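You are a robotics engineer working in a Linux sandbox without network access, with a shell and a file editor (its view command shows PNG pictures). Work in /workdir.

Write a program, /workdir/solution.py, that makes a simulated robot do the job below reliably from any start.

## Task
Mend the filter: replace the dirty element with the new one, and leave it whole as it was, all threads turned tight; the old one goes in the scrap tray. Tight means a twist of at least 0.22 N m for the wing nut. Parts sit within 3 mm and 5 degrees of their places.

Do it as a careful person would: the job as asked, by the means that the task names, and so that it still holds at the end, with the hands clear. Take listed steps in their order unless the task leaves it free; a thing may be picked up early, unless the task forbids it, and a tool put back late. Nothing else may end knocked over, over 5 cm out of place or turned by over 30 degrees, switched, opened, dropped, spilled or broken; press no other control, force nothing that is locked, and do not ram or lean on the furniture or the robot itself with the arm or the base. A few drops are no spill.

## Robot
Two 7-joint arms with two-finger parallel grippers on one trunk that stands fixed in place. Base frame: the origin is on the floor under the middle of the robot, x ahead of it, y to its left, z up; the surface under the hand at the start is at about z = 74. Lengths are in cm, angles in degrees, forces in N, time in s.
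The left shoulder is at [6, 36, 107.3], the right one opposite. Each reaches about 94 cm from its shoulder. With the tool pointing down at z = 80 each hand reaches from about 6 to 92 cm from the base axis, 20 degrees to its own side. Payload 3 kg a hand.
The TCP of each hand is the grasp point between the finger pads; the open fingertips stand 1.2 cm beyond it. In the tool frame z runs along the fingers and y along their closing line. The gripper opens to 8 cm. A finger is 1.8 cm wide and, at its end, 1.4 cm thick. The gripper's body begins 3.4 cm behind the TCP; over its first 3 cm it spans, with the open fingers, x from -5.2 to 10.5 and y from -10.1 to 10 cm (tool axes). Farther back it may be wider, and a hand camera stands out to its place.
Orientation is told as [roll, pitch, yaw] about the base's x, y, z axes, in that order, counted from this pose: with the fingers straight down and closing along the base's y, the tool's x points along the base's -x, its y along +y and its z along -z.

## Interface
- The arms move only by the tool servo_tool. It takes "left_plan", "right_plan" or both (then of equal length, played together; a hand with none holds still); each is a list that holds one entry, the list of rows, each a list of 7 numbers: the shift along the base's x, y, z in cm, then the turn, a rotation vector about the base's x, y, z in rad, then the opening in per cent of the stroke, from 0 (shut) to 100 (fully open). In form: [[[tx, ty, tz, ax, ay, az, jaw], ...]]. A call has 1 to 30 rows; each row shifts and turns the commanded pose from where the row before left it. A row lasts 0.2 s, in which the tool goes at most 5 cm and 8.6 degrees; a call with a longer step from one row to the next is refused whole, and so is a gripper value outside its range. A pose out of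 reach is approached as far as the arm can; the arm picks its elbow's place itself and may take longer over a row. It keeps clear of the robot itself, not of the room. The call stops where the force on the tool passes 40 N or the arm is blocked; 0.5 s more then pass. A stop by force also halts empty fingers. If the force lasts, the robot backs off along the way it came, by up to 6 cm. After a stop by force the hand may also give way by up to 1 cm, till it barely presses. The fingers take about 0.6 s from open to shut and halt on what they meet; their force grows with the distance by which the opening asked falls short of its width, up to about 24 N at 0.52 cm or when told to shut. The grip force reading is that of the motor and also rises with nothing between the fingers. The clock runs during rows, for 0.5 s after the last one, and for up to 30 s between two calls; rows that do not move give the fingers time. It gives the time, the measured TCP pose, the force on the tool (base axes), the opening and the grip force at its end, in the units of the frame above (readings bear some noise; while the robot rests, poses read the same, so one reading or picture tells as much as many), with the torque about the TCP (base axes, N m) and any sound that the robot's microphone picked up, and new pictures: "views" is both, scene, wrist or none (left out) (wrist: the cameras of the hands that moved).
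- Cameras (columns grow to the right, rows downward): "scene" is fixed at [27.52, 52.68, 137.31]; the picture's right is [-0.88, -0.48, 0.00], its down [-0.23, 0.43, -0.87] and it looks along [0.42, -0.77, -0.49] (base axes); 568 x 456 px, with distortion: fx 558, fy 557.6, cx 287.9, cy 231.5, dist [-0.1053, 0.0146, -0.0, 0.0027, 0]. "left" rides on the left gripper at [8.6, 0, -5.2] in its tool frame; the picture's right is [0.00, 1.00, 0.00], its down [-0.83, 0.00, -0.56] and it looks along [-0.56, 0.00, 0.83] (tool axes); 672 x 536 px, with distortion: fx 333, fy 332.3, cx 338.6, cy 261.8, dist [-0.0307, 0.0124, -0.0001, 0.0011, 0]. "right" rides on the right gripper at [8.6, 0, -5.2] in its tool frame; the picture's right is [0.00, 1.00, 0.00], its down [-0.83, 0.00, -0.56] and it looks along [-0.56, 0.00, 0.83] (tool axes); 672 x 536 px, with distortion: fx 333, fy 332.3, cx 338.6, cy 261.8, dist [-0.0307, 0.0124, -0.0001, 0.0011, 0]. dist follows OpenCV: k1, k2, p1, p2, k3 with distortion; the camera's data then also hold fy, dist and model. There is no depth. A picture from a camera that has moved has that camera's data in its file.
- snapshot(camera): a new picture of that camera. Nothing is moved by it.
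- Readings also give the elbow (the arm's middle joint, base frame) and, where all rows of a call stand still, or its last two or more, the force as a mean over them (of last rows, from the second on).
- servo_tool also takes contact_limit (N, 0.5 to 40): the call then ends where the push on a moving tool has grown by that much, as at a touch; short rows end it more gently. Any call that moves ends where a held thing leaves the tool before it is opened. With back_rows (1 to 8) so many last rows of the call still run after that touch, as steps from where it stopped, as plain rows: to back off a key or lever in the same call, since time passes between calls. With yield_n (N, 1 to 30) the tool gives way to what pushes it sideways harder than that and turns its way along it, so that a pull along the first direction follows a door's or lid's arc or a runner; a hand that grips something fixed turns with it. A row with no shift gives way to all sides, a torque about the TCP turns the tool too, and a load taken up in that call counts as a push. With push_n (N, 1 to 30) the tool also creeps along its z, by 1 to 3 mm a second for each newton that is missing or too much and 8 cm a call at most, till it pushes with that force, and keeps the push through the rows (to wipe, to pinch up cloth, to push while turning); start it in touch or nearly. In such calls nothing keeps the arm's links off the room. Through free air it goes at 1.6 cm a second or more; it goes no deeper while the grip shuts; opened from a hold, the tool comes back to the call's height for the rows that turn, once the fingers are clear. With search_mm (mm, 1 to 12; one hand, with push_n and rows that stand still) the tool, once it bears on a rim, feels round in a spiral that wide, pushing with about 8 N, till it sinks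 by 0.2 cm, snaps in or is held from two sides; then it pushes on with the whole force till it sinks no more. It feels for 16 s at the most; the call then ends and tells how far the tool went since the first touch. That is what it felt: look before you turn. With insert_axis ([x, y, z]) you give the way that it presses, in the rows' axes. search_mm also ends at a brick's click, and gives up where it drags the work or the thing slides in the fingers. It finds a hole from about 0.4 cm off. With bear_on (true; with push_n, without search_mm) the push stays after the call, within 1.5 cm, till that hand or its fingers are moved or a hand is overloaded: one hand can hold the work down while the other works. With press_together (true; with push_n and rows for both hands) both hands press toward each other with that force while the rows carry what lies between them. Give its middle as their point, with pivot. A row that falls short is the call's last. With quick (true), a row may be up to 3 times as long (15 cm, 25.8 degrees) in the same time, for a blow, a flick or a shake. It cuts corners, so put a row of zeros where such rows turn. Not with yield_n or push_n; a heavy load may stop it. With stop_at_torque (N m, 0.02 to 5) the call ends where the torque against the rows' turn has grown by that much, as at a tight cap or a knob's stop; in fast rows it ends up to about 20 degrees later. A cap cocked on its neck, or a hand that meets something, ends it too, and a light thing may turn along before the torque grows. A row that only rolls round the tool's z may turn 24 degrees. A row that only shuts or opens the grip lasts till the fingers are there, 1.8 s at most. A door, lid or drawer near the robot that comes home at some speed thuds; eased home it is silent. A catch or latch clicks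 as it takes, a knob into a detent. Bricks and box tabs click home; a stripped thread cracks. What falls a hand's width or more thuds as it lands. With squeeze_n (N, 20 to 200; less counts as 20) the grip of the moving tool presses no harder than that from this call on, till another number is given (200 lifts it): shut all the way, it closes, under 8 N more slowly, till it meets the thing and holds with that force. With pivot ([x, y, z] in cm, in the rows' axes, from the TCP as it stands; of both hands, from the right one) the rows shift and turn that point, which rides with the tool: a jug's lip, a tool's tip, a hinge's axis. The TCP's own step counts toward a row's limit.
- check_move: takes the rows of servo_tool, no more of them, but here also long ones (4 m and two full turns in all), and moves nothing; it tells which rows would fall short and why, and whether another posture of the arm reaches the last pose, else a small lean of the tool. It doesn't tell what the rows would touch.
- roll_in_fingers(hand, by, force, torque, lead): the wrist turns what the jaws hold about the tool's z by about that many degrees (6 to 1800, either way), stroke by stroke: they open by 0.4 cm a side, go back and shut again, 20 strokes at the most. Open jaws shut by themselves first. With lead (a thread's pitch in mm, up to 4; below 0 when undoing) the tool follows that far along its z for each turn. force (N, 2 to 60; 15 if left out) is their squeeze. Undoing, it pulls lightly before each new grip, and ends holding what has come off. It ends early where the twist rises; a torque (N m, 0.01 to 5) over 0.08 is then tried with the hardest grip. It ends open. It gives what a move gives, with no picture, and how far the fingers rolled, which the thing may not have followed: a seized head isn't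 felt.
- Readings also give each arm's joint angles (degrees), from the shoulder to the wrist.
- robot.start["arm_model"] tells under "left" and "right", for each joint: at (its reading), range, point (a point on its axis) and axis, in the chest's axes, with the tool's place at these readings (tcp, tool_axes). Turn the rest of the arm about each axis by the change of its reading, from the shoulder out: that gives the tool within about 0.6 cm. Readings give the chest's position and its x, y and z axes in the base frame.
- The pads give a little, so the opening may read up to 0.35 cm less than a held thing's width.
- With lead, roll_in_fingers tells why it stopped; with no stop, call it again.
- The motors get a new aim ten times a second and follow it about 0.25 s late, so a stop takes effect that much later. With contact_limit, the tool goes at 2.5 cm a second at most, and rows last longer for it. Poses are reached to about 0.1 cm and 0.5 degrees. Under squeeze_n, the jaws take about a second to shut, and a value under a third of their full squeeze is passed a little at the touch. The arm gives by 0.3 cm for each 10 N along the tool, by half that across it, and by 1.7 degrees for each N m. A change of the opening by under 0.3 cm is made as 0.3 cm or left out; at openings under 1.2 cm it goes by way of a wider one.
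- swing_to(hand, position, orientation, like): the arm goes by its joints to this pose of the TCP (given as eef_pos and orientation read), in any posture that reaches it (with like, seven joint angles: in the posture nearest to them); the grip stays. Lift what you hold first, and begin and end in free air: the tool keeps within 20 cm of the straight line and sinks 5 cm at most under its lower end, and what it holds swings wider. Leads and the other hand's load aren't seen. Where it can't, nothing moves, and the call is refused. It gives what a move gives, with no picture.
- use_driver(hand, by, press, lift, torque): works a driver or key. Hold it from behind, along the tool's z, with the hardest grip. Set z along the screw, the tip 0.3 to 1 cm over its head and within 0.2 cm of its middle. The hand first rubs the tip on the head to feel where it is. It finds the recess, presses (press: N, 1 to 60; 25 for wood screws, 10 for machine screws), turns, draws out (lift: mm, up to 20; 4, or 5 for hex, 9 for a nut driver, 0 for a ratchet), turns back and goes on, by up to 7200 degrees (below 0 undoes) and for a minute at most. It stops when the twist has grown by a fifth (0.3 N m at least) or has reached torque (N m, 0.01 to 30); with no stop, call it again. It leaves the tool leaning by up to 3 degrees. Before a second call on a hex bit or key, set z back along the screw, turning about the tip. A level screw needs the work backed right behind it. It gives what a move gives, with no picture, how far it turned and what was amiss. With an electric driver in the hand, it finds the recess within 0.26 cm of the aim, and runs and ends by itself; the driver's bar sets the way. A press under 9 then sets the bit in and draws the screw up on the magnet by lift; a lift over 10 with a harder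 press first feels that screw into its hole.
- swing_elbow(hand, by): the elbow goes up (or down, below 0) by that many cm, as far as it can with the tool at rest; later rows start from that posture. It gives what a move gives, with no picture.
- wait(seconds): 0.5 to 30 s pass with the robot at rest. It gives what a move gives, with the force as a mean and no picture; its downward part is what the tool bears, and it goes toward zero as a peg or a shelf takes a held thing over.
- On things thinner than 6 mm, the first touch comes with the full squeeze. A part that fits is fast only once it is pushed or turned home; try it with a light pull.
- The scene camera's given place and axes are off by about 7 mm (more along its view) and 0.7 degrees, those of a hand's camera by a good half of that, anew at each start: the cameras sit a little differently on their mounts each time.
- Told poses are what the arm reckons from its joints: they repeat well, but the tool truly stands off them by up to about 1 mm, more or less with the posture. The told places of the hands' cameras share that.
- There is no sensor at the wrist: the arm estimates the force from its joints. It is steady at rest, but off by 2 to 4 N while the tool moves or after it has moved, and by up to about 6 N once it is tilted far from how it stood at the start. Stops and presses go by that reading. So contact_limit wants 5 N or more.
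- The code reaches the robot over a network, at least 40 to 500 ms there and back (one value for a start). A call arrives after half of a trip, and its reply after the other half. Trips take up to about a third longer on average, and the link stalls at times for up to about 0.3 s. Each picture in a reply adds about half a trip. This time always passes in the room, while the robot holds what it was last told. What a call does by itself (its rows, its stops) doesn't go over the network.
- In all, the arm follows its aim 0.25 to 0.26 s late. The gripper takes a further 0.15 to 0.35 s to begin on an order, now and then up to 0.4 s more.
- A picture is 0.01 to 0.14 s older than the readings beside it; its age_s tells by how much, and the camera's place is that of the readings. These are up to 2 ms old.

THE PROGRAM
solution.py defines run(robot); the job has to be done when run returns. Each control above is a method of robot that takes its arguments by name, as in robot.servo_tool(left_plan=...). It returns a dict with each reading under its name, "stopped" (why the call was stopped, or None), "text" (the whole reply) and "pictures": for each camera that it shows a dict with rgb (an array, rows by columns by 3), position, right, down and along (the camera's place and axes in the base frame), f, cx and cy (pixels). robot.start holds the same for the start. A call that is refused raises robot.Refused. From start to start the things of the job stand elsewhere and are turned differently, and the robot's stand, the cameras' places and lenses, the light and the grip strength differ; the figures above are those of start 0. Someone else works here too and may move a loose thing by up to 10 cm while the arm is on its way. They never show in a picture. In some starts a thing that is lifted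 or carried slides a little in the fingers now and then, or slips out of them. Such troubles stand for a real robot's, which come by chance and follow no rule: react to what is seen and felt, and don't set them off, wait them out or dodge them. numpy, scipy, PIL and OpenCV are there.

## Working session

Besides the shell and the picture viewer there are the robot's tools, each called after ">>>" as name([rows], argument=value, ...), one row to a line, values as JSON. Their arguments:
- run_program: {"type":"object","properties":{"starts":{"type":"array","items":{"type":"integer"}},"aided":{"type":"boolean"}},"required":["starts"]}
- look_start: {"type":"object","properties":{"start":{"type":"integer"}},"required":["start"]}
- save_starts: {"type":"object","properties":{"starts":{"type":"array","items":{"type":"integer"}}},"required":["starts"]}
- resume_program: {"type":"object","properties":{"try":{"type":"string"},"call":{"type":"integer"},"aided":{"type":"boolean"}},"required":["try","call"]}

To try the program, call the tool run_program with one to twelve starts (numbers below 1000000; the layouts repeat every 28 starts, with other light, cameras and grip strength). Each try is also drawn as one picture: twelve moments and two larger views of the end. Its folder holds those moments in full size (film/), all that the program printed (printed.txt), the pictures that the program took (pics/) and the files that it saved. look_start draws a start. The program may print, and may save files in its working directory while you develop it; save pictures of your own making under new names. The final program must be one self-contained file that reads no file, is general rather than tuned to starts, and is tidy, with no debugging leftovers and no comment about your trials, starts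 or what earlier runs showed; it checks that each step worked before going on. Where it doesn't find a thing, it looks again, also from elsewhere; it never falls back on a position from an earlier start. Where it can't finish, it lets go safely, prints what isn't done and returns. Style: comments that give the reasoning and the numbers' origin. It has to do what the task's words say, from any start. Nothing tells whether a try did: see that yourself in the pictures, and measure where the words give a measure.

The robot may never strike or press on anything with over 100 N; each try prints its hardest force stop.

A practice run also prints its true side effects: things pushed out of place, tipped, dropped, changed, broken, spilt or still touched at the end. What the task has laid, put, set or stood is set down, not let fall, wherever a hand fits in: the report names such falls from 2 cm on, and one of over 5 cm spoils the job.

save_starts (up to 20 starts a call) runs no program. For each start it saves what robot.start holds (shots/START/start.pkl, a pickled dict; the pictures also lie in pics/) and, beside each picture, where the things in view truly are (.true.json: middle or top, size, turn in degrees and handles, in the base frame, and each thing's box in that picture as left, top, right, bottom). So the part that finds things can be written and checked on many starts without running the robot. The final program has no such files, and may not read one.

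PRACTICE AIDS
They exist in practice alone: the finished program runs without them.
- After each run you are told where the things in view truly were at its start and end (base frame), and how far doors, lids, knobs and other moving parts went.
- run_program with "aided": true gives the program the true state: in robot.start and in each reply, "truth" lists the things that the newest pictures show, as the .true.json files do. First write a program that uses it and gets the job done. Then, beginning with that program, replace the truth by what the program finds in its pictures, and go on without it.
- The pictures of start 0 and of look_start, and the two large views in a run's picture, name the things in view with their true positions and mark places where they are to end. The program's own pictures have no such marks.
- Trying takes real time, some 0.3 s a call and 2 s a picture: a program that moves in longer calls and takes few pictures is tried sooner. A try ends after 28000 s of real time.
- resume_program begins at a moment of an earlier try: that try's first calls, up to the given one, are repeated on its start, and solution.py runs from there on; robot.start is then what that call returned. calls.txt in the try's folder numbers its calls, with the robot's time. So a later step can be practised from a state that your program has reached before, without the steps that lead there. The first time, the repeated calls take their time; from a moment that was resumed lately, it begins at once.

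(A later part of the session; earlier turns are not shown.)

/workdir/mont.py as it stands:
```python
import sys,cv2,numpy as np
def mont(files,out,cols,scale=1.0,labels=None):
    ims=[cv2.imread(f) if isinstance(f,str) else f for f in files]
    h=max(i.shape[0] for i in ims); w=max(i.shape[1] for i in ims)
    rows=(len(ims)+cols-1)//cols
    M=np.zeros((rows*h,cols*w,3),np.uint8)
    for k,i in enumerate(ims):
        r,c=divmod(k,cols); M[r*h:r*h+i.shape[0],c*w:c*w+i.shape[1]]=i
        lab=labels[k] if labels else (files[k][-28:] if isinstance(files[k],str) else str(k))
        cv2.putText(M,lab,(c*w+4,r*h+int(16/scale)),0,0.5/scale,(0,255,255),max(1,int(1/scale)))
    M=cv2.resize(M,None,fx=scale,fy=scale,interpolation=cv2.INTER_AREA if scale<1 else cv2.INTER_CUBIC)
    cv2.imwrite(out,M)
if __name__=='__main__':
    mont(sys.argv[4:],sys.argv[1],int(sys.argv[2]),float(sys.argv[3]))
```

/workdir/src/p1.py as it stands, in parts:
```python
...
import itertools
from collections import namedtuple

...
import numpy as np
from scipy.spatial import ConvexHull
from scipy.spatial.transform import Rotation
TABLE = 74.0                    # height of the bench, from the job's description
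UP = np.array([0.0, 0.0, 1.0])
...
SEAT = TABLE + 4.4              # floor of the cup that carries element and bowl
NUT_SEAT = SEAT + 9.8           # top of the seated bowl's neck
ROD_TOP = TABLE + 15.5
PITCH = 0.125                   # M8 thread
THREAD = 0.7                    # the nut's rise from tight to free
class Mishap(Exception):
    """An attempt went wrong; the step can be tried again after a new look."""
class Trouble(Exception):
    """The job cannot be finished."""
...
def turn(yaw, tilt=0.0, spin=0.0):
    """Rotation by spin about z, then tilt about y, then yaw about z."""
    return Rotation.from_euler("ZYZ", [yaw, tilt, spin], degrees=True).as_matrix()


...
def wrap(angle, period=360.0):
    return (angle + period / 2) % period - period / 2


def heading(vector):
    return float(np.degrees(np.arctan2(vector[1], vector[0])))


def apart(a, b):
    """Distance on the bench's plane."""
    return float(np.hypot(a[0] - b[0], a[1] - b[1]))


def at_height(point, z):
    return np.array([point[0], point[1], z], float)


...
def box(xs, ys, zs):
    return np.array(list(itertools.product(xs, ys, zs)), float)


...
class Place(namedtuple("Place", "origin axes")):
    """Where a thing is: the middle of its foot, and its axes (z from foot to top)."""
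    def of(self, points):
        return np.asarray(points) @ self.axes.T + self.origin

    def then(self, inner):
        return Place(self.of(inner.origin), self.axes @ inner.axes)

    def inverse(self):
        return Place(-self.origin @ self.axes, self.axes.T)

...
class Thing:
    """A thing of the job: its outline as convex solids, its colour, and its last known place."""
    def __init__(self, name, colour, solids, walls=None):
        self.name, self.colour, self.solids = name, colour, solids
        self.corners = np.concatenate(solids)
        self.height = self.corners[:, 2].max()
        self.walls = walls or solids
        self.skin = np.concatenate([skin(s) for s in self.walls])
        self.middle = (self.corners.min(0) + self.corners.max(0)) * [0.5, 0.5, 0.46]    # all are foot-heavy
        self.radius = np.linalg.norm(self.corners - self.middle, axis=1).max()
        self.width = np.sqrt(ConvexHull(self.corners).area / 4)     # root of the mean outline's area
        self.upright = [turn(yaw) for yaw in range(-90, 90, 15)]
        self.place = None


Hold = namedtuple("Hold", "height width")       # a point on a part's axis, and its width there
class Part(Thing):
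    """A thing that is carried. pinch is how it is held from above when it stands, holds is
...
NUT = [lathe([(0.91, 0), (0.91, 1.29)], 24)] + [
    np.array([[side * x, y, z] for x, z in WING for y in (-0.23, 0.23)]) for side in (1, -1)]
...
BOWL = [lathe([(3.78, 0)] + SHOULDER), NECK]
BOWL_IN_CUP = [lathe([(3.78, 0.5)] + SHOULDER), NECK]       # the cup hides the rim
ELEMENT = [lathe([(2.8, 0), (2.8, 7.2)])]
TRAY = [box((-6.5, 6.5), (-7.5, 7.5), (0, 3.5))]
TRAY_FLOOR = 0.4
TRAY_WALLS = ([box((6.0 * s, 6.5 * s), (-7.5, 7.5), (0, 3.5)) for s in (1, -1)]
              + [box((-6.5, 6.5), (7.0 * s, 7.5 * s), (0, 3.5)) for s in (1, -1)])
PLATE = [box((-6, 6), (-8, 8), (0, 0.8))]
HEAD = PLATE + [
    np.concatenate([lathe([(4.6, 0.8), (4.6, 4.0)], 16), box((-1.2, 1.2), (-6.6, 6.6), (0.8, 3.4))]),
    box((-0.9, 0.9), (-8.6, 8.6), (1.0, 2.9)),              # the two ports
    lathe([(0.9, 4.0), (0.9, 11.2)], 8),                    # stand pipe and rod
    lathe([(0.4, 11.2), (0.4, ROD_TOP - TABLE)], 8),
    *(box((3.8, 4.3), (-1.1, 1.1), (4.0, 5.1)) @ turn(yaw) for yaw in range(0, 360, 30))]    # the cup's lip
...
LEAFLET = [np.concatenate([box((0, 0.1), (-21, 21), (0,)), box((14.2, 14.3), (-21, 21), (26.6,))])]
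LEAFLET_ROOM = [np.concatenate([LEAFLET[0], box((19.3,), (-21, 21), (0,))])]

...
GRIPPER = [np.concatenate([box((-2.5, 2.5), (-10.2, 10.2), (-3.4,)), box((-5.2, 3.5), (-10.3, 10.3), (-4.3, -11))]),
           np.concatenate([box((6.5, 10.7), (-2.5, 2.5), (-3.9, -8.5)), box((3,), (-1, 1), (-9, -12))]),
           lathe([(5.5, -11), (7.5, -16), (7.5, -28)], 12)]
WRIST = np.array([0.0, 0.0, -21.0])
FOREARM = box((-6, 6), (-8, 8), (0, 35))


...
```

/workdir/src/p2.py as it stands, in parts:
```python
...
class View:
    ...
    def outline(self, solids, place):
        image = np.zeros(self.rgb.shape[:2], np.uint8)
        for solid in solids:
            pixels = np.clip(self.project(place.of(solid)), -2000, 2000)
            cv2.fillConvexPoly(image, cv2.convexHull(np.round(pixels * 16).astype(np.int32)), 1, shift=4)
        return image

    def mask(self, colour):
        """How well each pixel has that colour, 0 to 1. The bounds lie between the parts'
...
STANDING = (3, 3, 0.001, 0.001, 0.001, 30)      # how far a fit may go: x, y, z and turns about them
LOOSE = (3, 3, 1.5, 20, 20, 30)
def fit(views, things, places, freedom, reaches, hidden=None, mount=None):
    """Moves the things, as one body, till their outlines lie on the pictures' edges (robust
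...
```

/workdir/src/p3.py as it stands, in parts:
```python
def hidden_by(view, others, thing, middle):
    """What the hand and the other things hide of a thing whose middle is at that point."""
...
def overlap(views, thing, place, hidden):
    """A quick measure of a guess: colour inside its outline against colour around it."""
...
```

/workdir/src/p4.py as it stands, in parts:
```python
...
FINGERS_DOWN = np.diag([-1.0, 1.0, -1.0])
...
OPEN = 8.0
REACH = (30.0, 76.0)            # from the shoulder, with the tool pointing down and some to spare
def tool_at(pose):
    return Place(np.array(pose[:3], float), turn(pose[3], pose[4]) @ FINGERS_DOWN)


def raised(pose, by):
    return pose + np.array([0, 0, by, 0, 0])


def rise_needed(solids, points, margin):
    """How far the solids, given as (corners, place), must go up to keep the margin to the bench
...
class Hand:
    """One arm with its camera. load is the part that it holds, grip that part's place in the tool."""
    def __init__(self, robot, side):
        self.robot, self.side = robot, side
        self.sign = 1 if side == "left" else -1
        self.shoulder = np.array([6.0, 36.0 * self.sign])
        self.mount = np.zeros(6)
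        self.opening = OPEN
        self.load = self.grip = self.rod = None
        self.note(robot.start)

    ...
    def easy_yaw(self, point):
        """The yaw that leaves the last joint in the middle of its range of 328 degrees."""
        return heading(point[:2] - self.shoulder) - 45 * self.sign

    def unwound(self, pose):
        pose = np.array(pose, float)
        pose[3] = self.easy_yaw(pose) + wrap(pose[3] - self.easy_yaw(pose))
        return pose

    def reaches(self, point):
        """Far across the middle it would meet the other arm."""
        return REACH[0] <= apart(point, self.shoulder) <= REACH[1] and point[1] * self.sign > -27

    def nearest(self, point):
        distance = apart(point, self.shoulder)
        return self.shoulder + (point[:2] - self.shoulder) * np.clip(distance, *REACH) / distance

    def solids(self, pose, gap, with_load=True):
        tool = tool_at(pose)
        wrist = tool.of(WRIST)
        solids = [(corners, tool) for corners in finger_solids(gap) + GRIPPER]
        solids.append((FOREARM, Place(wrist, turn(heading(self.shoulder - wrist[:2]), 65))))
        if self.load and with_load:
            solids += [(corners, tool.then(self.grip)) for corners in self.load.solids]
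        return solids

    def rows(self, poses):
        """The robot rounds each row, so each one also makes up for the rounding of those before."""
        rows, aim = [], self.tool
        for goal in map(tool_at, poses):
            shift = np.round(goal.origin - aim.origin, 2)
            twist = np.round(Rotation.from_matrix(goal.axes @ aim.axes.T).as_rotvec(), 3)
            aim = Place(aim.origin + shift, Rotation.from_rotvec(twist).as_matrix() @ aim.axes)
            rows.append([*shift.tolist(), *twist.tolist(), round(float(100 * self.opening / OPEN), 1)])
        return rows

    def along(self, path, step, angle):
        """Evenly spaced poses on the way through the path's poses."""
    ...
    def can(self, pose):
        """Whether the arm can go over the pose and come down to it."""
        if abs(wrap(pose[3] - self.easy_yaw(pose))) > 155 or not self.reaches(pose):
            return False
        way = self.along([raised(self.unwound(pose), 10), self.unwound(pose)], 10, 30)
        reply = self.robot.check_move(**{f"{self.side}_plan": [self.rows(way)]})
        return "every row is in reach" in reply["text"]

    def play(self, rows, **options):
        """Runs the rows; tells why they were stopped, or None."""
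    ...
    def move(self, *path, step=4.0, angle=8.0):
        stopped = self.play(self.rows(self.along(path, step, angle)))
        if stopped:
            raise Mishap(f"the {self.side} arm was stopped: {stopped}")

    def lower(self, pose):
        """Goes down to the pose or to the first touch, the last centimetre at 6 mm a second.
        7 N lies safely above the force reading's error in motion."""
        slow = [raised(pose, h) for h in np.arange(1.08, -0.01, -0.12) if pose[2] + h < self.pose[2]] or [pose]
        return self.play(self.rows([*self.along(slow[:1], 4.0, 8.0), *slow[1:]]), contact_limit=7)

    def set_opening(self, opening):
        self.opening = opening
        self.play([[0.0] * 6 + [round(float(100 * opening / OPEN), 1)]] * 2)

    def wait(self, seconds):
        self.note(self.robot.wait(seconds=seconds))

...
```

```bash
cd /workdir && python3 - <<'E'
s=open('src/p1.py').read()
s=s.replace('''WRIST = np.array([0.0, 0.0, -21.0])
FOREARM = box((-6, 6), (-8, 8), (0, 35))
''','''WRIST_BEND = box((0, 15.5), (-7, 7), (-14.5, -28))          # stands out toward the shoulder
''')
s=s.replace("LEAFLET_ROOM = [np.concatenate([LEAFLET[0], box((19.3,), (-21, 21), (0,))])]","LEAFLET_ROOM = [np.concatenate([box((-0.5, 20), (-21.5, 21.5), (0,)), box((14,), (-21.5, 21.5), (27.5,))])]")
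s=s.replace("self.upright = [turn(yaw) for yaw in range(-90, 90, 15)]\n        self.place = None","self.upright = self.attitudes = [turn(yaw) for yaw in range(-90, 90, 15)]\n        self.place = None                                   # None while it is held or missing")
open('src/p1.py','w').write(s)
s=open('src/p4.py').read()
s=s.replace('''        wrist = tool.of(WRIST)
''','''        inward = at_height(self.shoulder - pose[:2], 0) @ tool.axes
''').replace("(FOREARM, Place(wrist, turn(heading(self.shoulder - wrist[:2]), 65)))","(WRIST_BEND, Place(tool.origin, tool.axes @ turn(heading(inward))))")
s=s.replace('''        """Whether the arm can go over the pose and come down to it."""
        if abs(wrap(pose[3] - self.easy_yaw(pose))) > 155 or not self.reaches(pose):
            return False
''','''        """Whether the arm can go over the pose and come down to it. With the elbow up, the wrist
        lets the fingers point outward by a degree for each cm beyond 23 from the shoulder."""
        outward = -pose[4] * np.cos(np.radians(pose[3] - heading(pose[:2] - self.shoulder)))
        if (not self.reaches(pose) or outward > apart(pose, self.shoulder) - 23
                or abs(wrap(pose[3] - self.easy_yaw(pose))) > 155):
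            return False
''')
s=s.replace('''    def set_opening(self, opening):
        self.opening = opening
        self.play([[0.0] * 6 + [round(float(100 * opening / OPEN), 1)]] * 2)
''','''    def roll(self, by, pitch=0.0, angle=22.5, **options):
        """Turns the upright tool about its own axis, along a thread of that pitch."""
        turned = np.linspace(0, by, int(abs(by) / angle) + 2)
        rises, twists = np.diff(np.round(turned / 360 * pitch, 2)), np.diff(np.round(np.radians(turned), 3))
        return self.play([[0, 0, rise, 0, 0, twist, self.jaw]
                          for rise, twist in zip(rises.tolist(), twists.tolist())], **options)

    def set_opening(self, opening):
        self.jaw = round(float(100 * opening / OPEN))
        self.play([[0] * 6 + [self.jaw]] * 2)
''').replace("round(float(100 * self.opening / OPEN), 1)","self.jaw").replace("self.opening = OPEN","self.jaw = 100")
open('src/p4.py','w').write(s)
E
cat > src/p5.py <<'E'
# --------------------------------------------------------------------------------- the bench

SURE = 0.4          # true places agree by 0.5 or more, the leaflet's pictures by a third at most
MARGIN = 1.3        # kept to everything on the way: errors of sight and corners cut by the servo
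LOOKOUT = TABLE + 36.0      # the fingertips pass over the leaflet, the tallest thing


class Bench:
    """Knows what stands where, and moves and looks with one hand at a time."""

    def __init__(self, robot):
        self.hands = [Hand(robot, "right"), Hand(robot, "left")]
        self.hand = self.hands[0]
        # The pinches are as deep as they can be: the fingertips stay just off the bowl under the
        # nut and off the bowl's shoulder, and over an element the palm stays just off the rod.
        self.nut = Part("wing nut", "brass", NUT, Hold(1.55, 1.8), [Hold(1.8, 4.8), Hold(1.3, 4.8)],
                        sway=30, winged=True)
        self.bowl = Part("bowl", "green", BOWL, Hold(9.7, 2.95), [Hold(9.5, 2.95), Hold(2, 7.5), Hold(1, 7.5)],
                         sway=15)
        self.dirty, self.fresh = (
            Part(name, colour, ELEMENT, Hold(7.75, 5.6), [Hold(h, 5.6) for h in (5.4, 6.3, 3.6)],
                 sway=15, reversible=True) for name, colour in (("dirty element", "dirty"), ("new element", "fresh")))
        self.tray = Thing("scrap tray", "red", TRAY, TRAY_WALLS)
        self.head = Thing("filter head", "blue", PLATE, HEAD)
        self.leaflet = Thing("leaflet", "white", LEAFLET, LEAFLET_ROOM)
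        self.filter = Thing("filter", "green", BOWL_IN_CUP)
        self.loose = [self.nut, self.bowl, self.dirty, self.fresh, self.tray]

    def others(self, *besides):
        return [t for t in (*self.loose, self.head, self.leaflet) if t.place and t not in besides]

    def obstacles(self, *besides):
        return np.concatenate([thing.place.of(thing.skin) for thing in self.others(*besides)])

    def on_filter(self, thing):
        return apart(thing.place.origin, self.head.place.origin) < 1

    def in_tray(self, point):
        return bool(self.tray.place) and (np.abs(self.tray.place.inverse().of(point)[:2]) < [6, 7]).all()

    def vacant(self, thing, point):
        """Whether the thing can be there: about within reach, and not inside something else."""
        if min(apart(point, hand.shoulder) for hand in self.hands) > REACH[1] + 10:
            return False
        if self.leaflet.place:
            x, y, z = self.leaflet.place.inverse().of(point)
            if abs(y) < 21 and x > 0.53 * z - 1:
                return False
        twin = {self.dirty: self.fresh, self.fresh: self.dirty}.get(thing)
        return not (twin and twin.place and np.linalg.norm(twin.place.of(twin.middle) - point) < 4)

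    # ---- getting about

    def travel(self, goal):
        """Goes up, over, and down as near to the goal as the margin allows. An empty hand
        stays high; a load is carried no higher than it has to be."""
        hand = self.hand
        goal = hand.unwound(goal)
        path = np.array([hand.pose, *hand.along([raised(goal, hand.pose[2] - goal[2])], 1.0, 5.0)])
        points = self.obstacles()
        clear = maximum_filter1d([pose[2] + rise_needed(hand.solids(pose, hand.gap), points, MARGIN)
                                  for pose in path], 3)
        goal[2] = max(goal[2], clear[-1])
        if hand.load:
            path[:, 2] = np.minimum(np.maximum.accumulate(clear), np.maximum.accumulate(clear[::-1])[::-1])
        else:
            path[:, 2] = max(clear.max() + 2, hand.pose[2], goal[2], ROD_TOP + 4)
        step = 2.0 if hand.load else 4.0
        if path[0, 2] > hand.pose[2]:
            hand.move(path[0], step=step)       # a call of its own, so that this corner is not cut
        hand.move(*path, goal, step=step)

    def park(self):
        self.travel([40, 58 * self.hand.sign, LOOKOUT, 0, 0])

    def use(self, hand):
        if hand is not self.hand:
            self.park()
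            self.hand = hand

    def look_from(self, point, z, swing):
        """A picture from over the point, or as near as the arm comes; at a swing of 0 the camera
        is on the shoulder's side."""
        xy = self.hand.nearest(point)
        self.travel([*xy, z, heading(xy - self.hand.shoulder) - swing * self.hand.sign, 0])
        return self.hand.look()

    # ---- looking

    def spot(self, views, thing, attitudes, floor=TABLE):
        """The best place in any one of some distant pictures, or None."""
        found = [hit for view in views
                 for hit in search([view], thing, attitudes, ROUGH, self.others(thing), floor,
                                   lambda point: thing is self.leaflet or self.vacant(thing, point))]
        score, place = max(found, key=first, default=(0, None))
        return Place(at_height(place.origin, floor), place.axes) if score > SURE else None

    def survey(self):
        """Finds the filter and what stands round it, and sets up both cameras on it."""
        for x, y in ((46, 19), (58, 26), (38, 32)):
            for hand in self.hands:
                hand.move([x, y * hand.sign, LOOKOUT + 2, 0, 0])
            views = [hand.look() for hand in self.hands]
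            self.bowl.place = self.spot(views, self.filter, [np.eye(3)], SEAT)
            if self.bowl.place:
                break
        else:
            raise Trouble("the filter is not in sight")
        for thing in (self.leaflet, self.tray, self.fresh):
            thing.place = self.spot(views, thing, thing.upright)
        # The hand that reaches more of the work goes last, and stays.
        work = [thing.place.origin for thing in (self.bowl, self.tray, self.fresh) if thing.place]
        helper, self.hand = sorted(self.hands, key=lambda hand: [hand.reaches(point) for point in work])
        for hand in (helper, self.hand):
            self.use(hand)
            overview = self.calibrate()
            for thing in (self.leaflet, self.tray, self.fresh):
                thing.place = self.spot([overview], thing, thing.upright) or thing.place
        for thing in (self.tray, self.fresh):
            self.locate(thing)

    def calibrate(self):
        """Pictures of the shut filter from four sides give its axis to a millimetre, and with
        it how the camera really sits on the hand. Returns the widest of them."""
        hand, bowl = self.hand, self.bowl.place
        views = [self.look_from(bowl.origin - [8, 0, 0], LOOKOUT, heading(bowl.origin[:2] - hand.shoulder) * hand.sign)]
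        views += [self.look_from(bowl.origin, ROD_TOP + 5.5, swing) for swing in (-60, 30, 120)]
        (bowl,), mount = fit(views, [self.filter], [bowl], STANDING, (40, 30, 20, 12), mount=np.zeros(6))
        nut = max((Place(at_height(bowl.origin, NUT_SEAT), axes) for axes in self.nut.upright),
                  key=lambda place: overlap(views, self.nut, place, [view.blind for view in views]))
        (nut, bowl), hand.mount = fit(views, [self.nut, self.filter], [nut, bowl], STANDING,
                                      (20, 12, 8, 4, 3, 3), mount=mount)
        if min(agreement(views, self.nut, nut), agreement(views, self.filter, bowl)) < SURE:
            raise Trouble("the filter does not look as it should")
        hand.rod = nut.origin
        self.nut.place, self.bowl.place, self.dirty.place = nut, bowl, bowl
        self.head.place = max((Place(at_height(nut.origin, TABLE), axes) for axes in self.head.upright),
                              key=lambda place: overlap(views, self.head, place, [view.blind for view in views]))
        return views[0]

    def confirm(self, view, thing, freedom=STANDING):
        """Corrects the thing's place from a close picture; if it is not there, it counts as missing."""
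        cover = hidden_by(view, self.others(thing), thing, thing.place.of(thing.middle))
        if self.hand.load:
            load = view.outline(self.hand.load.solids, self.hand.tool.then(self.hand.grip))
            cover |= cv2.dilate(load, np.ones((15, 15)))
        place = fit([view], [thing], [thing.place], freedom, (20, 12, 6, 3, 3), [cover]).places[0]
        if agreement([view], thing, place, [cover]) < SURE:
            thing.place = None
            raise Mishap(f"the {thing.name} is not where it was")
        thing.place = place

    def locate(self, thing):
        """Looks for a missing thing: first round the hand, then all over the bench with both hands."""
        here, middle = self.hand.pose[:3], self.head.place.origin
        stations = [(self.hand, here, swing) for swing in (0, 120, -100)]
        stations += [(hand, middle + [x, y * hand.sign, 0], swing)
                     for hand in sorted(self.hands, key=lambda hand: hand is not self.hand)
                     for x, y, swing in ((-15, 0, 0), (-15, 28, 0), (8, 28, 30), (5, 5, 150))]
        tried = []
        for hand, point, swing in stations:
            if thing.place:
                return
            self.use(hand)
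            view = self.look_from(point, LOOKOUT, swing)
            hits = search([view], thing, thing.attitudes, LOOSE, self.others(thing),
                          allowed=lambda point: self.vacant(thing, point))
            for score, place in hits:
                point = place.of(thing.middle)
                if not thing.place and score > SURE / 2 and all(apart(point, old) > 4 for old in tried):
                    tried.append(point)
                    self.inspect(thing, point)
        if not thing.place:
            raise Trouble(f"the {thing.name} is not in sight")

    def inspect(self, thing, point):
        """Tells from three sides whether the thing is near that point, and how it lies."""
        if not self.hand.reaches(point):
            self.use(min(self.hands, key=lambda hand: (not hand.reaches(point), apart(point, hand.shoulder))))
        views = [self.look_from(point, point[2] + 8 + thing.width, swing) for swing in (-70, 35, 140)]
        for score, place in search(views, thing, thing.attitudes, LOOSE, self.others(thing),
                                   allowed=lambda near: apart(near, point) < 10 and self.vacant(thing, near))[:1]:
            # The two elements have one shape; only the new one has bright pleats.
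            pleats = np.concatenate([view.mask("pleats")[view.outline(thing.solids, place) > 0] for view in views])
            if score > SURE and thing is not (self.dirty if pleats.mean() > 0.1 else self.fresh):
                thing.place = place


E
cat > src/p6.py <<'E'
# ---------------------------------------------------------------------------------- handling

Grasp = namedtuple("Grasp", "pose width proper")
TILTS = (-40, 65)       # beyond these the camera or the gripper's body is the lowest point
TIGHT = 0.6             # N m; the 0.22 asked for, plus twice the error of the torque reading
FITS = 0.25             # parts have to sit within 3 mm


def lean(grip):
    """How far a held part's axis is turned about the closing line, from straight up the tool."""
    return heading([-grip.axes[2, 2], -grip.axes[0, 2]])


def opening_for(width):
    return min(width + 2.4, OPEN)


def setting_pose(part, grip, point, yaw, tilt_left):
    """The pose that sets a part down on the point, with no more than that tilt left."""
    tilt = np.clip(lean(grip), -tilt_left, tilt_left) - lean(grip)
    pose = np.array([0, 0, 0, yaw, tilt if abs(tilt) > 2.5 else 0.0])      # less is the camera's error
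    held = tool_at(pose).then(grip)
    pose[:3] = point - at_height(held.of(part.middle), held.of(part.corners)[:, 2].min())
    return pose


class Job(Bench):
    """Takes parts and puts them down, and works the nut."""

    # ---- taking

    def tilts_left(self, part, grip):
        """The tilts at which the hand can set the part on the bench, best first: upright, rocking
        upright, on its side, or as it is held."""
        for tilt_left in (0, part.sway / 2, part.sway, 90, 180):
            pose = setting_pose(part, grip, self.head.place.origin, 0, tilt_left)
            body = tool_at(pose).of(np.concatenate(GRIPPER))
            if TILTS[0] <= pose[4] <= TILTS[1] and body[:, 2].min() > TABLE + 0.2 - part.hop:
                yield tilt_left

    def grasps(self, part):
        """All ways to take the part, best first: the pinch that the assembly needs, then other
        holds, by how near to upright they can bring it with the least tilt of the tool."""
        hand, place = self.hand, part.place
        stands = place.tilt < 10

        def awkward(yaw):
            return abs(wrap(yaw - hand.easy_yaw(place.origin)))

        around = sorted(heading(place.axes[:, 0]) + np.arange(0, 360, 15), key=awkward)
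        rated = []
        if stands:
            for yaw in around:
                if not part.winged or abs(wrap(yaw - heading(place.axes[:, 0]), 180)) < 1:
                    yield Grasp(np.array([*place.of(UP * part.pinch.height), yaw, 0]), part.pinch.width, True)
        ends = [place]
        if part.reversible and not stands:
            ends.append(place.then(Place(UP * part.height, turn(0, 180))))
        for end, (rank, hold) in itertools.product(ends, enumerate(part.holds)):
            yaws = around if stands else heading(end.axes[:, 2]) + np.array([0, 180])
            for yaw, tilt, short in itertools.product(yaws, range(-40, 61, 20 if stands else 5), (0, 0.45, 0.85)):
                pose = np.array([*end.of(UP * hold.height) + short * turn(yaw, tilt)[:, 2], yaw, tilt])
                grip = tool_at(pose).inverse().then(end)
                tilt_left = next(self.tilts_left(part, grip), 180)
                turned = max(abs(lean(grip)) - tilt_left, 0)
                cost = 2 * tilt_left + (tilt ** 2 + turned ** 2 / 2) / 100 + 20 * short + 3 * rank + awkward(yaw) / 20
                rated.append((cost, Grasp(pose, hold.width, False)))
        yield from (grasp for _, grasp in sorted(rated, key=first))

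    def choose_grasp(self, part):
        hand, around, own = self.hand, self.obstacles(part), part.place.of(part.skin)
        if self.on_filter(part):    # the pinches are made to clear the filter's own parts
            around = self.obstacles(*filter(self.on_filter, self.others()))
        for grasp in self.grasps(part):
            solids = hand.solids(grasp.pose, opening_for(grasp.width))
            closed = hand.solids(grasp.pose, grasp.width + 0.3)
            if (rise_needed(solids[:4], around, 0.12) <= 0 and rise_needed(solids[4:], around, 0.4) <= 0
                    and (grasp.proper or rise_needed(closed, own, 0.05) <= 0) and hand.can(grasp.pose)):
                return grasp
        return None

    def take(self, part, grasp):
        """Looks again from just above, and once more with the fingers round the part."""
        hand, pose = self.hand, self.hand.unwound(grasp.pose)
        self.travel(pose)
        for above in (True, False):
            before = part.place
            self.confirm(hand.look(), part)
            shift = part.place.then(before.inverse())
            if apart(shift.of(pose[:3]), pose) > (1.5 if above else 0.5):
                raise Mishap(f"the {part.name} has moved")
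            pose[:3] = shift.of(pose[:3])
            if part.winged or part.place.tilt > 10:
                pose[3] += heading(shift.axes[:, 0])
            if above:
                hand.set_opening(opening_for(grasp.width))
            hand.move(raised(pose, hand.pose[2] - pose[2]), step=0.5)
            if above and hand.lower(pose) and hand.pose[2] > pose[2] + 0.3:
                part.place = None
                raise Mishap("the fingers met something on the way down")
        hand.set_opening(0)
        if hand.gap < 0.4 or (grasp.proper and abs(hand.gap - grasp.width) > 0.4):
            part.place = None
            raise Mishap(f"the fingers missed the {part.name}")
        hand.load, hand.grip, part.place = part, hand.tool.inverse().then(part.place), None

    def check_grip(self):
        """Measures how the load sits in the fingers now: it may have slid or swung."""
        hand, view = self.hand, self.hand.look()
        found = []
        for swing in (0, -12, 12, -25, 25, -40, 40):
            guess = hand.tool.then(Place(np.zeros(3), turn(0, swing))).then(hand.grip)
            place = fit([view], [hand.load], [guess], (0.5, 0.5, 0.5, 5, 5, 10), (20, 12, 6, 3, 3)).places[0]
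            found.append((agreement([view], hand.load, place), place))
            if found[-1][0] > 1.5 * SURE:
                break
        score, place = max(found, key=first)
        if score > SURE:
            hand.grip = hand.tool.inverse().then(place)
        return view

    # ---- putting

    def free_spots(self, hands):
        """Points of the bench for a part to wait on, best first: with room round them, off the
        ways to the other things, near the filter, and away from the front edge."""
        axis = self.head.place.origin
        taken = [self.obstacles()[:, :2]]
        for thing in self.others(self.head, self.leaflet):
            if not self.on_filter(thing):
                way = (thing.place.origin - axis)[:2]
                taken.append(axis[:2] + np.arange(40)[:, None] * way / np.linalg.norm(way))
        spots = axis + box(range(-18, 13, 2), range(-30, 31, 2), (0,))
        room = cKDTree(np.concatenate(taken)).query(spots[:, :2])[0]
        rated = [(min(free, 12) - 0.2 * apart(spot, axis) - 0.1 * apart(spot, self.hand.pose)
                  - 0.4 * max(axis[0] - spot[0] - 8, 0), spot)
                 for spot, free in zip(spots, room) if free > 6 and all(hand.reaches(spot) for hand in hands)]
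        return [spot for _, spot in sorted(rated, key=first, reverse=True)[:40]]

    def tray_spots(self):
        """Points of the tray's floor that leave an element a centimetre to the walls."""
        return self.tray.place.of(box((0, -2, 2), (0, -3, 3), (TRAY_FLOOR,)))

    def choose_setting(self, points):
        hand, part = self.hand, self.hand.load
        around = self.obstacles()
        for tilt_left in self.tilts_left(part, hand.grip):
            for point in points:
                for swing in sorted(range(-150, 151, 15), key=abs):
                    yaw = hand.easy_yaw(point) + swing
                    pose = setting_pose(part, hand.grip, point, yaw, tilt_left)
                    solids = hand.solids(raised(pose, MARGIN + part.hop), OPEN, with_load=False)
                    if rise_needed(solids, around, MARGIN) <= 0 and hand.can(pose):
                        return point, yaw, tilt_left
        raise Trouble(f"there is no room to set the {part.name} down")

    def let_go(self):
        hand, part = self.hand, self.hand.load
        part.place, hand.load = hand.tool.then(hand.grip), None
        hand.set_opening(opening_for(hand.gap))
        top = part.place.of(part.corners)[:, 2].max()
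        hand.move(raised(hand.pose, max(top + 4 - hand.pose[2], 3)), step=2.0)
        hand.set_opening(OPEN)

    def set_down(self, points):
        """Sets the load down on the first of the points where there is room, by touch."""
        hand, part = self.hand, self.hand.load
        point, yaw, tilt_left = self.choose_setting(points)
        self.travel(setting_pose(part, hand.grip, point, yaw, tilt_left))
        view = self.check_grip()
        if self.in_tray(point):
            inside = self.tray.place.inverse().of(point)
            self.confirm(view, self.tray)
            point = self.tray.place.of(inside)
        pose = hand.unwound(setting_pose(part, hand.grip, point, yaw, next(self.tilts_left(part, hand.grip), 180)))
        self.travel(pose)
        if not hand.lower(raised(pose, -0.8)):
            raise Mishap(f"the {part.name} did not touch down")
        self.let_go()
        if part.place.tilt > part.sway + 3:
            part.place = None
            return
        part.place = Place(at_height(part.place.origin, point[2]), turn(heading(part.place.axes[:, 0])))
        self.confirm(hand.look(), part)

    def thread_on(self, height):
        """Puts the load over the rod and lowers it till its foot rests at that height."""
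        hand, part = self.hand, self.hand.load
        seat = at_height(hand.rod, height)
        self.travel(setting_pose(part, hand.grip, seat, hand.easy_yaw(seat), 0))
        self.check_grip()
        pose = setting_pose(part, hand.grip, seat, hand.easy_yaw(seat), 0)
        hand.move(raised(pose, hand.pose[2] - pose[2]), step=0.5)
        for feel in (True, True, False):
            hand.lower(raised(pose, -0.6))
            if hand.pose[2] < pose[2] + FITS:
                break
            if feel:                # it stands on the rod's end or on the cup's lip
                hand.play([[0] * 6 + [hand.jaw]] * 2, push_n=6, search_mm=3)
        if hand.pose[2] > pose[2] + 1.0:
            raise Mishap(f"the {part.name} does not go on")
        self.let_go()
        part.place = Place(seat, turn(heading(part.place.axes[:, 0])))
        self.check_height(part, height)

    def check_height(self, part, height):
        self.confirm(self.hand.look(), part, (0.05, 0.05, 1, 1, 1, 30))
        if abs(part.place.origin[2] - height) > FITS or part.place.tilt > 4:
            raise Mishap(f"the {part.name} is not seated")

    # ---- the nut

    def regrip(self, by):
        hand = self.hand
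        hand.set_opening(6.0)       # the wings, 4.8 wide, pass between the fingers
        hand.roll(by)
        hand.set_opening(0)
        if abs(hand.gap - self.nut.pinch.width) > 0.4:
            raise Mishap("the fingers missed the wing nut")

    def unscrew(self):
        """Half turns through the middle of the wrist's range, till the nut follows a light pull."""
        hand = self.hand
        hand.load = None            # the rod still holds it
        for _ in range(int(3 * THREAD / PITCH)):
            hand.roll(hand.easy_yaw(hand.pose) + 90 - hand.pose[3], PITCH)
            height = hand.pose[2]
            if height - self.nut.pinch.height > NUT_SEAT + THREAD - PITCH / 2:
                hand.play([[0, 0, 0.4, 0, 0, 0, 0]])        # 13 N against a nut that is still on
                if hand.pose[2] > height + 0.25:
                    hand.load = self.nut
                    return
                hand.play([[0, 0, -0.4, 0, 0, 0, 0]])
            self.regrip(-180)
        raise Mishap("the wing nut does not come off")

    def tighten(self):
        """Screws the nut down from the rod's end till the wrist feels the twist."""
        hand = self.hand
        self.pick(self.nut, [hand])
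        hand.load = None
        end = hand.easy_yaw(hand.pose) - 90
        for _ in range(2):          # a light push till the thread has caught
            hand.roll(end - hand.pose[3], push_n=5)
            self.regrip(180)
        for _ in range(int(3 * THREAD / PITCH)):
            idle = hand.torque[2]
            if hand.roll(end - hand.pose[3], PITCH, angle=12, stop_at_torque=0.4):
                while hand.torque[2] - idle < TIGHT and hand.pose[3] > end - 50:
                    if hand.roll(-5):       # 0.15 N m more through pads and arm
                        break
                if hand.torque[2] - idle >= TIGHT:
                    hand.load = self.nut
                    self.let_go()
                    return
            self.regrip(180)
        raise Mishap("the wing nut does not draw tight")

    # ---- whole steps

    def pick(self, part, hands):
        """Takes the part with the first of the hands that can; tells whether by its proper pinch."""
        for hand in hands:
            if hand.reaches(part.place.of(part.middle)):
                self.use(hand)
                grasp = self.choose_grasp(part)
                if grasp:
                    self.take(part, grasp)
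                    return grasp.proper
        raise Trouble(f"no hand can get at the {part.name}")

    def fetch(self, part, goals):
        """Gets the part, properly pinched, into a hand that reaches one of the goals. Where that
        cannot be had at once, the part is first stood on a spot within that hand's reach."""
        able = [hand for hand in self.hands if any(map(hand.reaches, goals))]
        if not able:
            raise Trouble(f"the place for the {part.name} is out of reach")
        for _ in range(5):
            self.locate(part)
            if part.reversible and part.place.tilt > 90:
                part.place = part.place.then(Place(UP * part.height, turn(0, 180)))
            screwed = part is self.nut and self.on_filter(part)
            proper = self.pick(part, sorted(self.hands, key=lambda hand: (hand not in able, hand is not self.hand)))
            if screwed:
                self.unscrew()
            if proper and self.hand in able:
                return
            self.set_down(self.free_spots([self.hand] if self.hand in able else self.hands))
        raise Trouble(f"the {part.name} cannot be stood up")

    def recover(self):
        """Frees the hand after a mishap. A load that is still held is set down, never let fall."""
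        hand = self.hand
        hand.wait(2)                # whatever fell comes to rest
        if hand.load and hand.gap > 0.4:
            with suppress(Mishap):
                self.set_down(self.free_spots([hand]))
            hand.wait(2)
        if hand.load and hand.gap > 0.4:
            with suppress(Mishap):
                hand.lower(raised(hand.pose, TABLE - hand.pose[2]))
        hand.load = None
        if hand.gap > 0.4:
            hand.set_opening(opening_for(hand.gap))
        hand.play(hand.rows(hand.along([raised(hand.pose, LOOKOUT - hand.pose[2])], 3.0, 8.0)))
        hand.set_opening(OPEN)

    def set_aside(self, part):
        self.locate(part)
        if self.on_filter(part) or part.place.tilt > 10 or apart(part.place.origin, self.head.place.origin) < 13:
            self.fetch(part, [self.head.place.origin])
            self.set_down(self.free_spots([self.hand]))

    def scrap(self):
        self.locate(self.tray)
        self.fetch(self.dirty, self.tray_spots())
        self.set_down(self.tray_spots())

    def mount(self, part, height):
        self.fetch(part, [self.head.place.origin])
        self.thread_on(height)

    def close(self):
        self.mount(self.nut, NUT_SEAT + THREAD)
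        self.tighten()
        self.nut.place = Place(at_height(self.hand.rod, NUT_SEAT), turn(25) @ self.nut.place.axes)
        self.check_height(self.nut, NUT_SEAT)

    def steps(self):
        return [("find the filter, the tray and the new element", self.survey),
                ("take the wing nut off", lambda: self.set_aside(self.nut)),
                ("take the bowl off", lambda: self.set_aside(self.bowl)),
                ("put the dirty element in the scrap tray", self.scrap),
                ("put the new element on", lambda: self.mount(self.fresh, SEAT)),
                ("put the bowl on", lambda: self.mount(self.bowl, SEAT)),
                ("screw the wing nut on tight", self.close)]

    def persist(self, step):
        for _ in range(8):
            try:
                return step()
            except Mishap as mishap:
                print(f"Trying again: {mishap}.")
                self.recover()
        raise Trouble("too many attempts failed")


def run(robot):
    job = Job(robot)
    steps = job.steps()
    try:
        while steps:
            job.persist(steps[0][1])
            steps.pop(0)
    except Trouble as trouble:
        job.recover()
        print(f"Stopped, as {trouble}. Not done: {'; '.join(name for name, _ in steps)}.")
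    job.park()
E
sed -i 's/^from scipy.spatial import ConvexHull/from scipy.ndimage import maximum_filter1d\nfrom scipy.spatial import ConvexHull, cKDTree/; s/^from collections import namedtuple/from collections import namedtuple\nfrom contextlib import suppress/' src/p1.py
sed -i 's/^LOOSE = /ROUGH = (5, 5, 0.7, 0.001, 0.001, 30)\nLOOSE = /' src/p2.py
cat > harness.py <<'E'

# ======================= test harness (never in the final file)
import pickle, time, traceback
np.set_printoptions(precision=2,suppress=True,linewidth=200)
LOG=[]; TXT=open('dbg.txt','w'); ST={'t':0,'truth':{}, 'depth':0,'n':0}
TN={'bowl':'filter bowl','filter':'filter bowl'}
def dbg(*a): print('%6.1f #%d'%(ST['t'],ST['n']),' '*ST['depth'],*a,file=TXT,flush=True)
def pl(p): return 'None' if p is None else f'{p.origin} tilt {p.tilt:.1f} hx {heading(p.axes[:,0]):.0f} hz {heading(p.axes[:,2]):.0f}'
def err(th,p):
    t=ST['truth'].get(TN.get(th.name,th.name))
    if not t or p is None: return ''
    c=p.of(th.corners); return f' ERR {np.append(p.of(UP*th.height/2)[:2]-t["centre"][:2],c[:,2].min()-t["foot_top_z"][0])} true tilt {t["tilt"]} yaw {t["yaw"]}'
class Spy:
    def __init__(s,r): s.r=r; s.start=r.start; s.Refused=r.Refused
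    def __getattr__(s,n):
        def f(**k):
            r=getattr(s.r,n)(**k); ST['t']=r.get('t',ST['t']); ST['n']+=1
            if n=='snapshot':
                ST['truth']={t['name']:t for t in r.get('truth') or [] if 'centre' in t}; ST['snap']=r
            ex=[l for l in r['text'].split('\n') if not l.startswith(('left_','right_','chest','t:')) and 'joints allow' not in l and 'as much as was asked' not in l and 'every row is' not in l]
            if ex and n!='snapshot': dbg('!!',n,' | '.join(ex)[:260])
            return r
        return f
_look=Hand.look
def look(s):
    v=_look(s); r=ST['snap']; pic=dict(r['pictures'][s.side]); pic['rgb']=cv2.imencode('.png',pic['rgb'])[1]
    v.n=len(LOG); LOG.append(dict(tag='',cam=s.side,pic=pic,truth=r.get('truth'),p=s.tool.origin,o=Rotation.from_matrix(s.tool.axes@FINGERS_DOWN).as_euler('xyz',degrees=True),gap=s.gap,mount=s.mount,known={t.name:tuple(t.place) for t in ST['job'].others()},fits=[]))
    return v
Hand.look=look
_ag=agreement
def agreement(views,thing,place,hidden=None,**k):
    a=_ag(views,thing,place,hidden,**k); ST['ag']=a
    for v in views: LOG[v.n]['fits'].append((thing.name,tuple(place),a))
    return a
_search=search
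def search(views,thing,*a,**k):
    r=_search(views,thing,*a,**k); dbg('search',thing.name,[v.n for v in views],[round(x[0],2) for x in r[:5]],pl(r[0][1])+err(thing,r[0][1]) if r else ''); return r
def spy(cls,name,post=None,pre=True):
    g=getattr(cls,name)
    def f(s,*a,**k):
        if pre: dbg(name,*[x.name if isinstance(x,Thing) else x for x in a if isinstance(x,(Thing,Grasp,float,int))])
        ST['depth']+=1
        try: r=g(s,*a,**k)
        except (Mishap,Trouble) as e:
            if not getattr(e,'told',0): e.told=1; dbg('EXC',name,e,'pic',len(LOG)-1,'ag %.2f'%ST.get('ag',0),ST['job'].hand.pose,ST['job'].hand.gap)
            raise
        finally: ST['depth']-=1
        if post: dbg(' >'+name,post(s,r,*a))
        return r
    setattr(cls,name,f)
for n in ('fetch','set_down','thread_on','unscrew','tighten','recover','inspect'): spy(Job,n)
spy(Job,'take',lambda s,r,*a:f'{s.hand.side} gap {s.hand.gap} {s.hand.pose} F {s.hand.force}')
spy(Job,'calibrate',lambda s,r:f'{s.hand.side} {s.hand.rod} ag {ST["ag"]:.2f} mount {s.hand.mount[:3]}'+err(s.nut,s.nut.place),False)
spy(Job,'confirm',lambda s,r,v,t,*a:f'{t.name} pic {v.n} ag {ST["ag"]:.2f} {pl(t.place)}'+err(t,t.place),False)
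spy(Job,'check_grip',lambda s,r,*a:f'pic {len(LOG)-1} ag {ST["ag"]:.2f} lean {lean(s.hand.grip):.1f} grip {s.hand.grip.origin} gap {s.hand.gap}'+err(s.hand.load,s.hand.tool.then(s.hand.grip)),False)
spy(Job,'choose_setting',lambda s,r,*a:r,False)
spy(Hand,'lower',lambda s,r,p:f'{"touch" if r else "free"} {s.pose} over aim {s.pose[2]-p[2]:.2f} F {s.force}',False)
_roll=Hand.roll
def roll(s,by,*a,**k):
    r=_roll(s,by,*a,**k)
    if r or abs(by)<10 or 'push_n' in k: dbg('roll %.0f'%by,s.pose,'F',s.force,'Tz',s.torque[2],s.gap)
    return r
Hand.roll=roll
_init=Job.__init__
def init(s,r): ST['job']=s; _init(s,r)
Job.__init__=init
_run=run
def run(robot):
    t=time.process_time()
    try: _run(Spy(robot))
    except Exception: print(traceback.format_exc()[-900:])
    finally: pickle.dump(LOG,open('log.pkl','wb')); print('t',ST['t'],'pics',len(LOG),'cpu %.0f'%(time.process_time()-t))
E
cat src/p*.py harness.py > solution.py && python3 -c "
exec(open('tcommon.py').read())
class R: start=pickle.load(open('shots/0/start.pkl','rb'))
t=time.time(); j=Job(R); print(time.time()-t,[(t.name,len(t.skin),round(t.width,1)) for t in j.loose+[j.head,j.leaflet]], j.hand.pose)"
```

```text
0.2087550163269043 [('wing nut', 46, np.float64(2.7)), ('bowl', 692, np.float64(8.4)), ('dirty element', 426, np.float64(6.6)), ('new element', 426, np.float64(6.6)), ('scrap tray', 732, np.float64(12.1)), ('filter head', 2067, np.float64(10.4)), ('leaflet', 8964, np.float64(25.2))] [ 57.97 -38.79 111.33  -0.     0.  ]
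```

>>> run_program(starts=[2], aided=true)

```text
start 2: the program ran to its end; ended at 159 s after 89 calls; force stops 0; side effects: of nut is still touched; picture: runs/012_start2/film.png
truly, at the start (base frame, cm): new element middle [52.7, 13.4, 77.6], turned -57.0 degrees; filter bowl middle [57.0, -5.0, 83.3], turned -90.0 degrees; wing nut middle [57.0, -5.0, 89.4], turned -90.0 degrees; scrap tray top [52.0, -28.0, 74.4], turned -90.0 degrees; scrap tray middle [52.0, -28.0, 75.7], turned -90.0 degrees
truly, at the end (base frame, cm): new element middle [52.7, 13.4, 77.6], turned -57.0 degrees; filter bowl middle [57.0, -5.0, 83.3], turned -90.0 degrees; wing nut middle [56.9, -5.1, 90.5], turned -15.0 degrees; scrap tray top [52.0, -28.0, 74.4], turned -90.0 degrees; leaflet middle [75.9, 0.0, 87.3], turned -94.0 degrees; scrap tray middle [52.0, -28.0, 75.7], turned -90.0 degrees
^^^^
  File "solution.py", line 1120, in set_aside
    self.set_down(self.free_spots([self.hand]))
    ~~~~~~~~~~~~~^^^^^^^^^^^^^^^^^^^^^^^^^^^^^^
  File "solution.py", line 1209, in f
    try: r=g(s,*a,**k)
           ~^^^^^^^^^^
  File "solution.py", line 976, in set_down
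    point, yaw, tilt_left = self.choose_setting(points)
                            ~~~~~~~~~~~~~~~~~~~^^^^^^^^
  File "solution.py", line 1209, in f
    try: r=g(s,*a,**k)
           ~^^^^^^^^^^
  File "solution.py", line 955, in choose_setting
    for tilt_left in self.tilts_left(part, hand.grip):
                     ~~~~~~~~~~~~~~~^^^^^^^^^^^^^^^^^
  File "solution.py", line 846, in tilts_left
    if TILTS[0] <= pose[4] <= TILTS[1] and body[:, 2].min() > TABLE + 0.2 - part.hop:
                                                                            ^^^^^^^^
AttributeError: 'Part' object has no attribute 'hop'

t 158.7 pics 12 cpu 4
```

```bash
cd /workdir && sed -i 's/ - part.hop//; s/ + part.hop//' src/p6.py && cat src/p*.py harness.py > solution.py && cut -c1-220 runs/012_start2/dbg.txt; wc -l src/*
```

```text
   2.6 #4  search filter [0] [np.float64(0.68), np.float64(0.01), np.float64(0.0)] [57.07 -5.48 77.9 ] tilt 0.0 hx -1 hz -167 ERR [ 0.07 -0.48 -0.  ] true tilt 0 yaw -90.0
   2.6 #4  search filter [1] [np.float64(0.78), np.float64(0.14), np.float64(0.09), np.float64(0.03)] [57.05 -5.33 78.61] tilt 0.0 hx -1 hz 5 ERR [ 0.05 -0.33  0.71] true tilt 0 yaw -90.0
   2.6 #4  search leaflet [0] [np.float64(0.63), np.float64(0.63), np.float64(0.63), np.float64(0.09), np.float64(0.08)] [66.67  0.3  73.46] tilt 0.0 hx -4 hz 63
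   2.6 #4  search leaflet [1] [np.float64(0.6), np.float64(0.6), np.float64(0.6), np.float64(0.07), np.float64(0.06)] [66.65  0.34 74.18] tilt 0.0 hx -5 hz 56
   2.6 #4  search scrap tray [0] [np.float64(0.83), np.float64(0.83), np.float64(0.82), np.float64(0.3), np.float64(0.15)] [ 52.33 -28.46  72.81] tilt 0.0 hx -0 hz 45 ERR [ 0.33 -0.46 -1.19] true tilt 0 yaw -90.0
   2.6 #4  search scrap tray [1] [np.float64(0.47), np.float64(0.14), np.float64(0.14), np.float64(0.13), np.float64(0.1)] [ 53.01 -27.5   74.08] tilt 0.0 hx -90 hz -150 ERR [1.01 0.5  0.08] true tilt 0 yaw -90.0
   2.6 #4  search new element [0] [np.float64(0.89)] [52.82 12.81 73.38] tilt 0.0 hx -2 hz -174 ERR [ 0.12 -0.59 -0.62] true tilt 0 yaw -57.0
   2.6 #4  search new element [1] [np.float64(0.92), np.float64(0.29)] [52.76 13.13 74.29] tilt 0.0 hx -1 hz -0 ERR [ 0.06 -0.27  0.29] true tilt 0 yaw -57.0
  18.2 #14   >calibrate left [57.02 -4.97 88.2 ] ag 0.62 mount [ 0.2  -0.33  0.09] ERR [0.02 0.03 0.  ] true tilt 0 yaw -90.0
  18.2 #14  search leaflet [2] [np.float64(0.67), np.float64(0.24), np.float64(0.22), np.float64(0.08), np.float64(0.07)] [66.59  0.72 74.16] tilt 0.0 hx -5 hz -14 ERR [-9.31  0.72  0.16] true tilt 0 yaw -94.0
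  18.2 #14  search scrap tray [2] [np.float64(0.86), np.float64(0.86), np.float64(0.86), np.float64(0.2), np.float64(0.2)] [ 52.14 -28.11  73.5 ] tilt 0.0 hx -0 hz -91 ERR [ 0.14 -0.11 -0.5 ] true tilt 0 yaw -90.0
  18.2 #14  search new element [2] [np.float64(0.94)] [52.8  13.36 74.1 ] tilt 0.0 hx -1 hz 106 ERR [ 0.1  -0.04  0.1 ] true tilt 0 yaw -57.0
  41.6 #26   >calibrate right [57.04 -5.09 88.2 ] ag 0.61 mount [ 0.16  0.27 -0.6 ] ERR [ 0.04 -0.09 -0.  ] true tilt 0 yaw -90.0
  41.6 #26  search leaflet [6] [np.float64(0.24), np.float64(0.12), np.float64(0.08), np.float64(0.08), np.float64(0.06)] [68.09  0.8  74.08] tilt 0.0 hx -9 hz 61 ERR [-7.81  0.8   0.08] true tilt 0 yaw -94.0
  41.6 #26  search scrap tray [6] [np.float64(0.84), np.float64(0.84), np.float64(0.84), np.float64(0.34), np.float64(0.2)] [ 52.28 -28.27  73.43] tilt 0.0 hx -0 hz -88 ERR [ 0.28 -0.27 -0.57] true tilt 0 yaw -90.0
  41.6 #26  search new element [6] [np.float64(0.91)] [52.81 13.28 73.96] tilt 0.0 hx -1 hz 175 ERR [ 0.11 -0.12 -0.04] true tilt 0 yaw -57.0
  41.6 #26  fetch wing nut
  41.6 #27   take wing nut Grasp(pose=array([57.04, -5.09, 89.75, 90.24,  0.  ]), width=1.8, proper=True)
  44.9 #29     >confirm wing nut pic 10 ag 0.79 [57.03 -5.21 88.2 ] tilt 0.0 hx 90 hz 97 ERR [ 0.03 -0.21 -0.  ] true tilt 0 yaw -90.0
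  48.3 #32     >lower free [57.08 -5.19 89.87 90.3  -0.2 ] over aim 0.12 F [ 0.7 -0.4  0.7]
  48.3 #33     >confirm wing nut pic 11 ag 0.79 [57.01 -5.17 88.2 ] tilt 0.0 hx 90 hz 99 ERR [ 0.01 -0.17 -0.  ] true tilt 0 yaw -90.0
  50.7 #35    >take right gap 1.76 [57.03 -5.19 89.85 90.2   0.1 ] F [3.7 0.7 0.4]
  50.7 #35   unscrew
 158.7 #89  set_down
  180 src/p1.py
  205 src/p2.py
   83 src/p3.py
  152 src/p4.py
  188 src/p5.py
  358 src/p6.py
 1166 total
```

>>> run_program(starts=[2], aided=true)

```text
start 2: the program ran to its end; ended at 438 s after 265 calls; force stops 0; side effects: none; picture: runs/013_start2/film.png
truly, at the start (base frame, cm): new element middle [52.7, 13.4, 77.6], turned -57.0 degrees; filter bowl middle [57.0, -5.0, 83.3], turned -90.0 degrees; wing nut middle [57.0, -5.0, 89.4], turned -90.0 degrees; scrap tray top [52.0, -28.0, 74.4], turned -90.0 degrees; scrap tray middle [52.0, -28.0, 75.7], turned -90.0 degrees
truly, at the end (base frame, cm): new element middle [57.0, -5.0, 82.0], turned -71.0 degrees; filter bowl middle [57.0, -5.1, 83.3], turned -80.0 degrees; wing nut middle [57.0, -5.0, 89.4], turned -125.0 degrees; dirty element middle [52.0, -28.0, 78.0], turned -105.0 degrees; scrap tray top [52.0, -28.0, 74.4], turned -90.0 degrees
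t 437.6 pics 37 cpu 8
```

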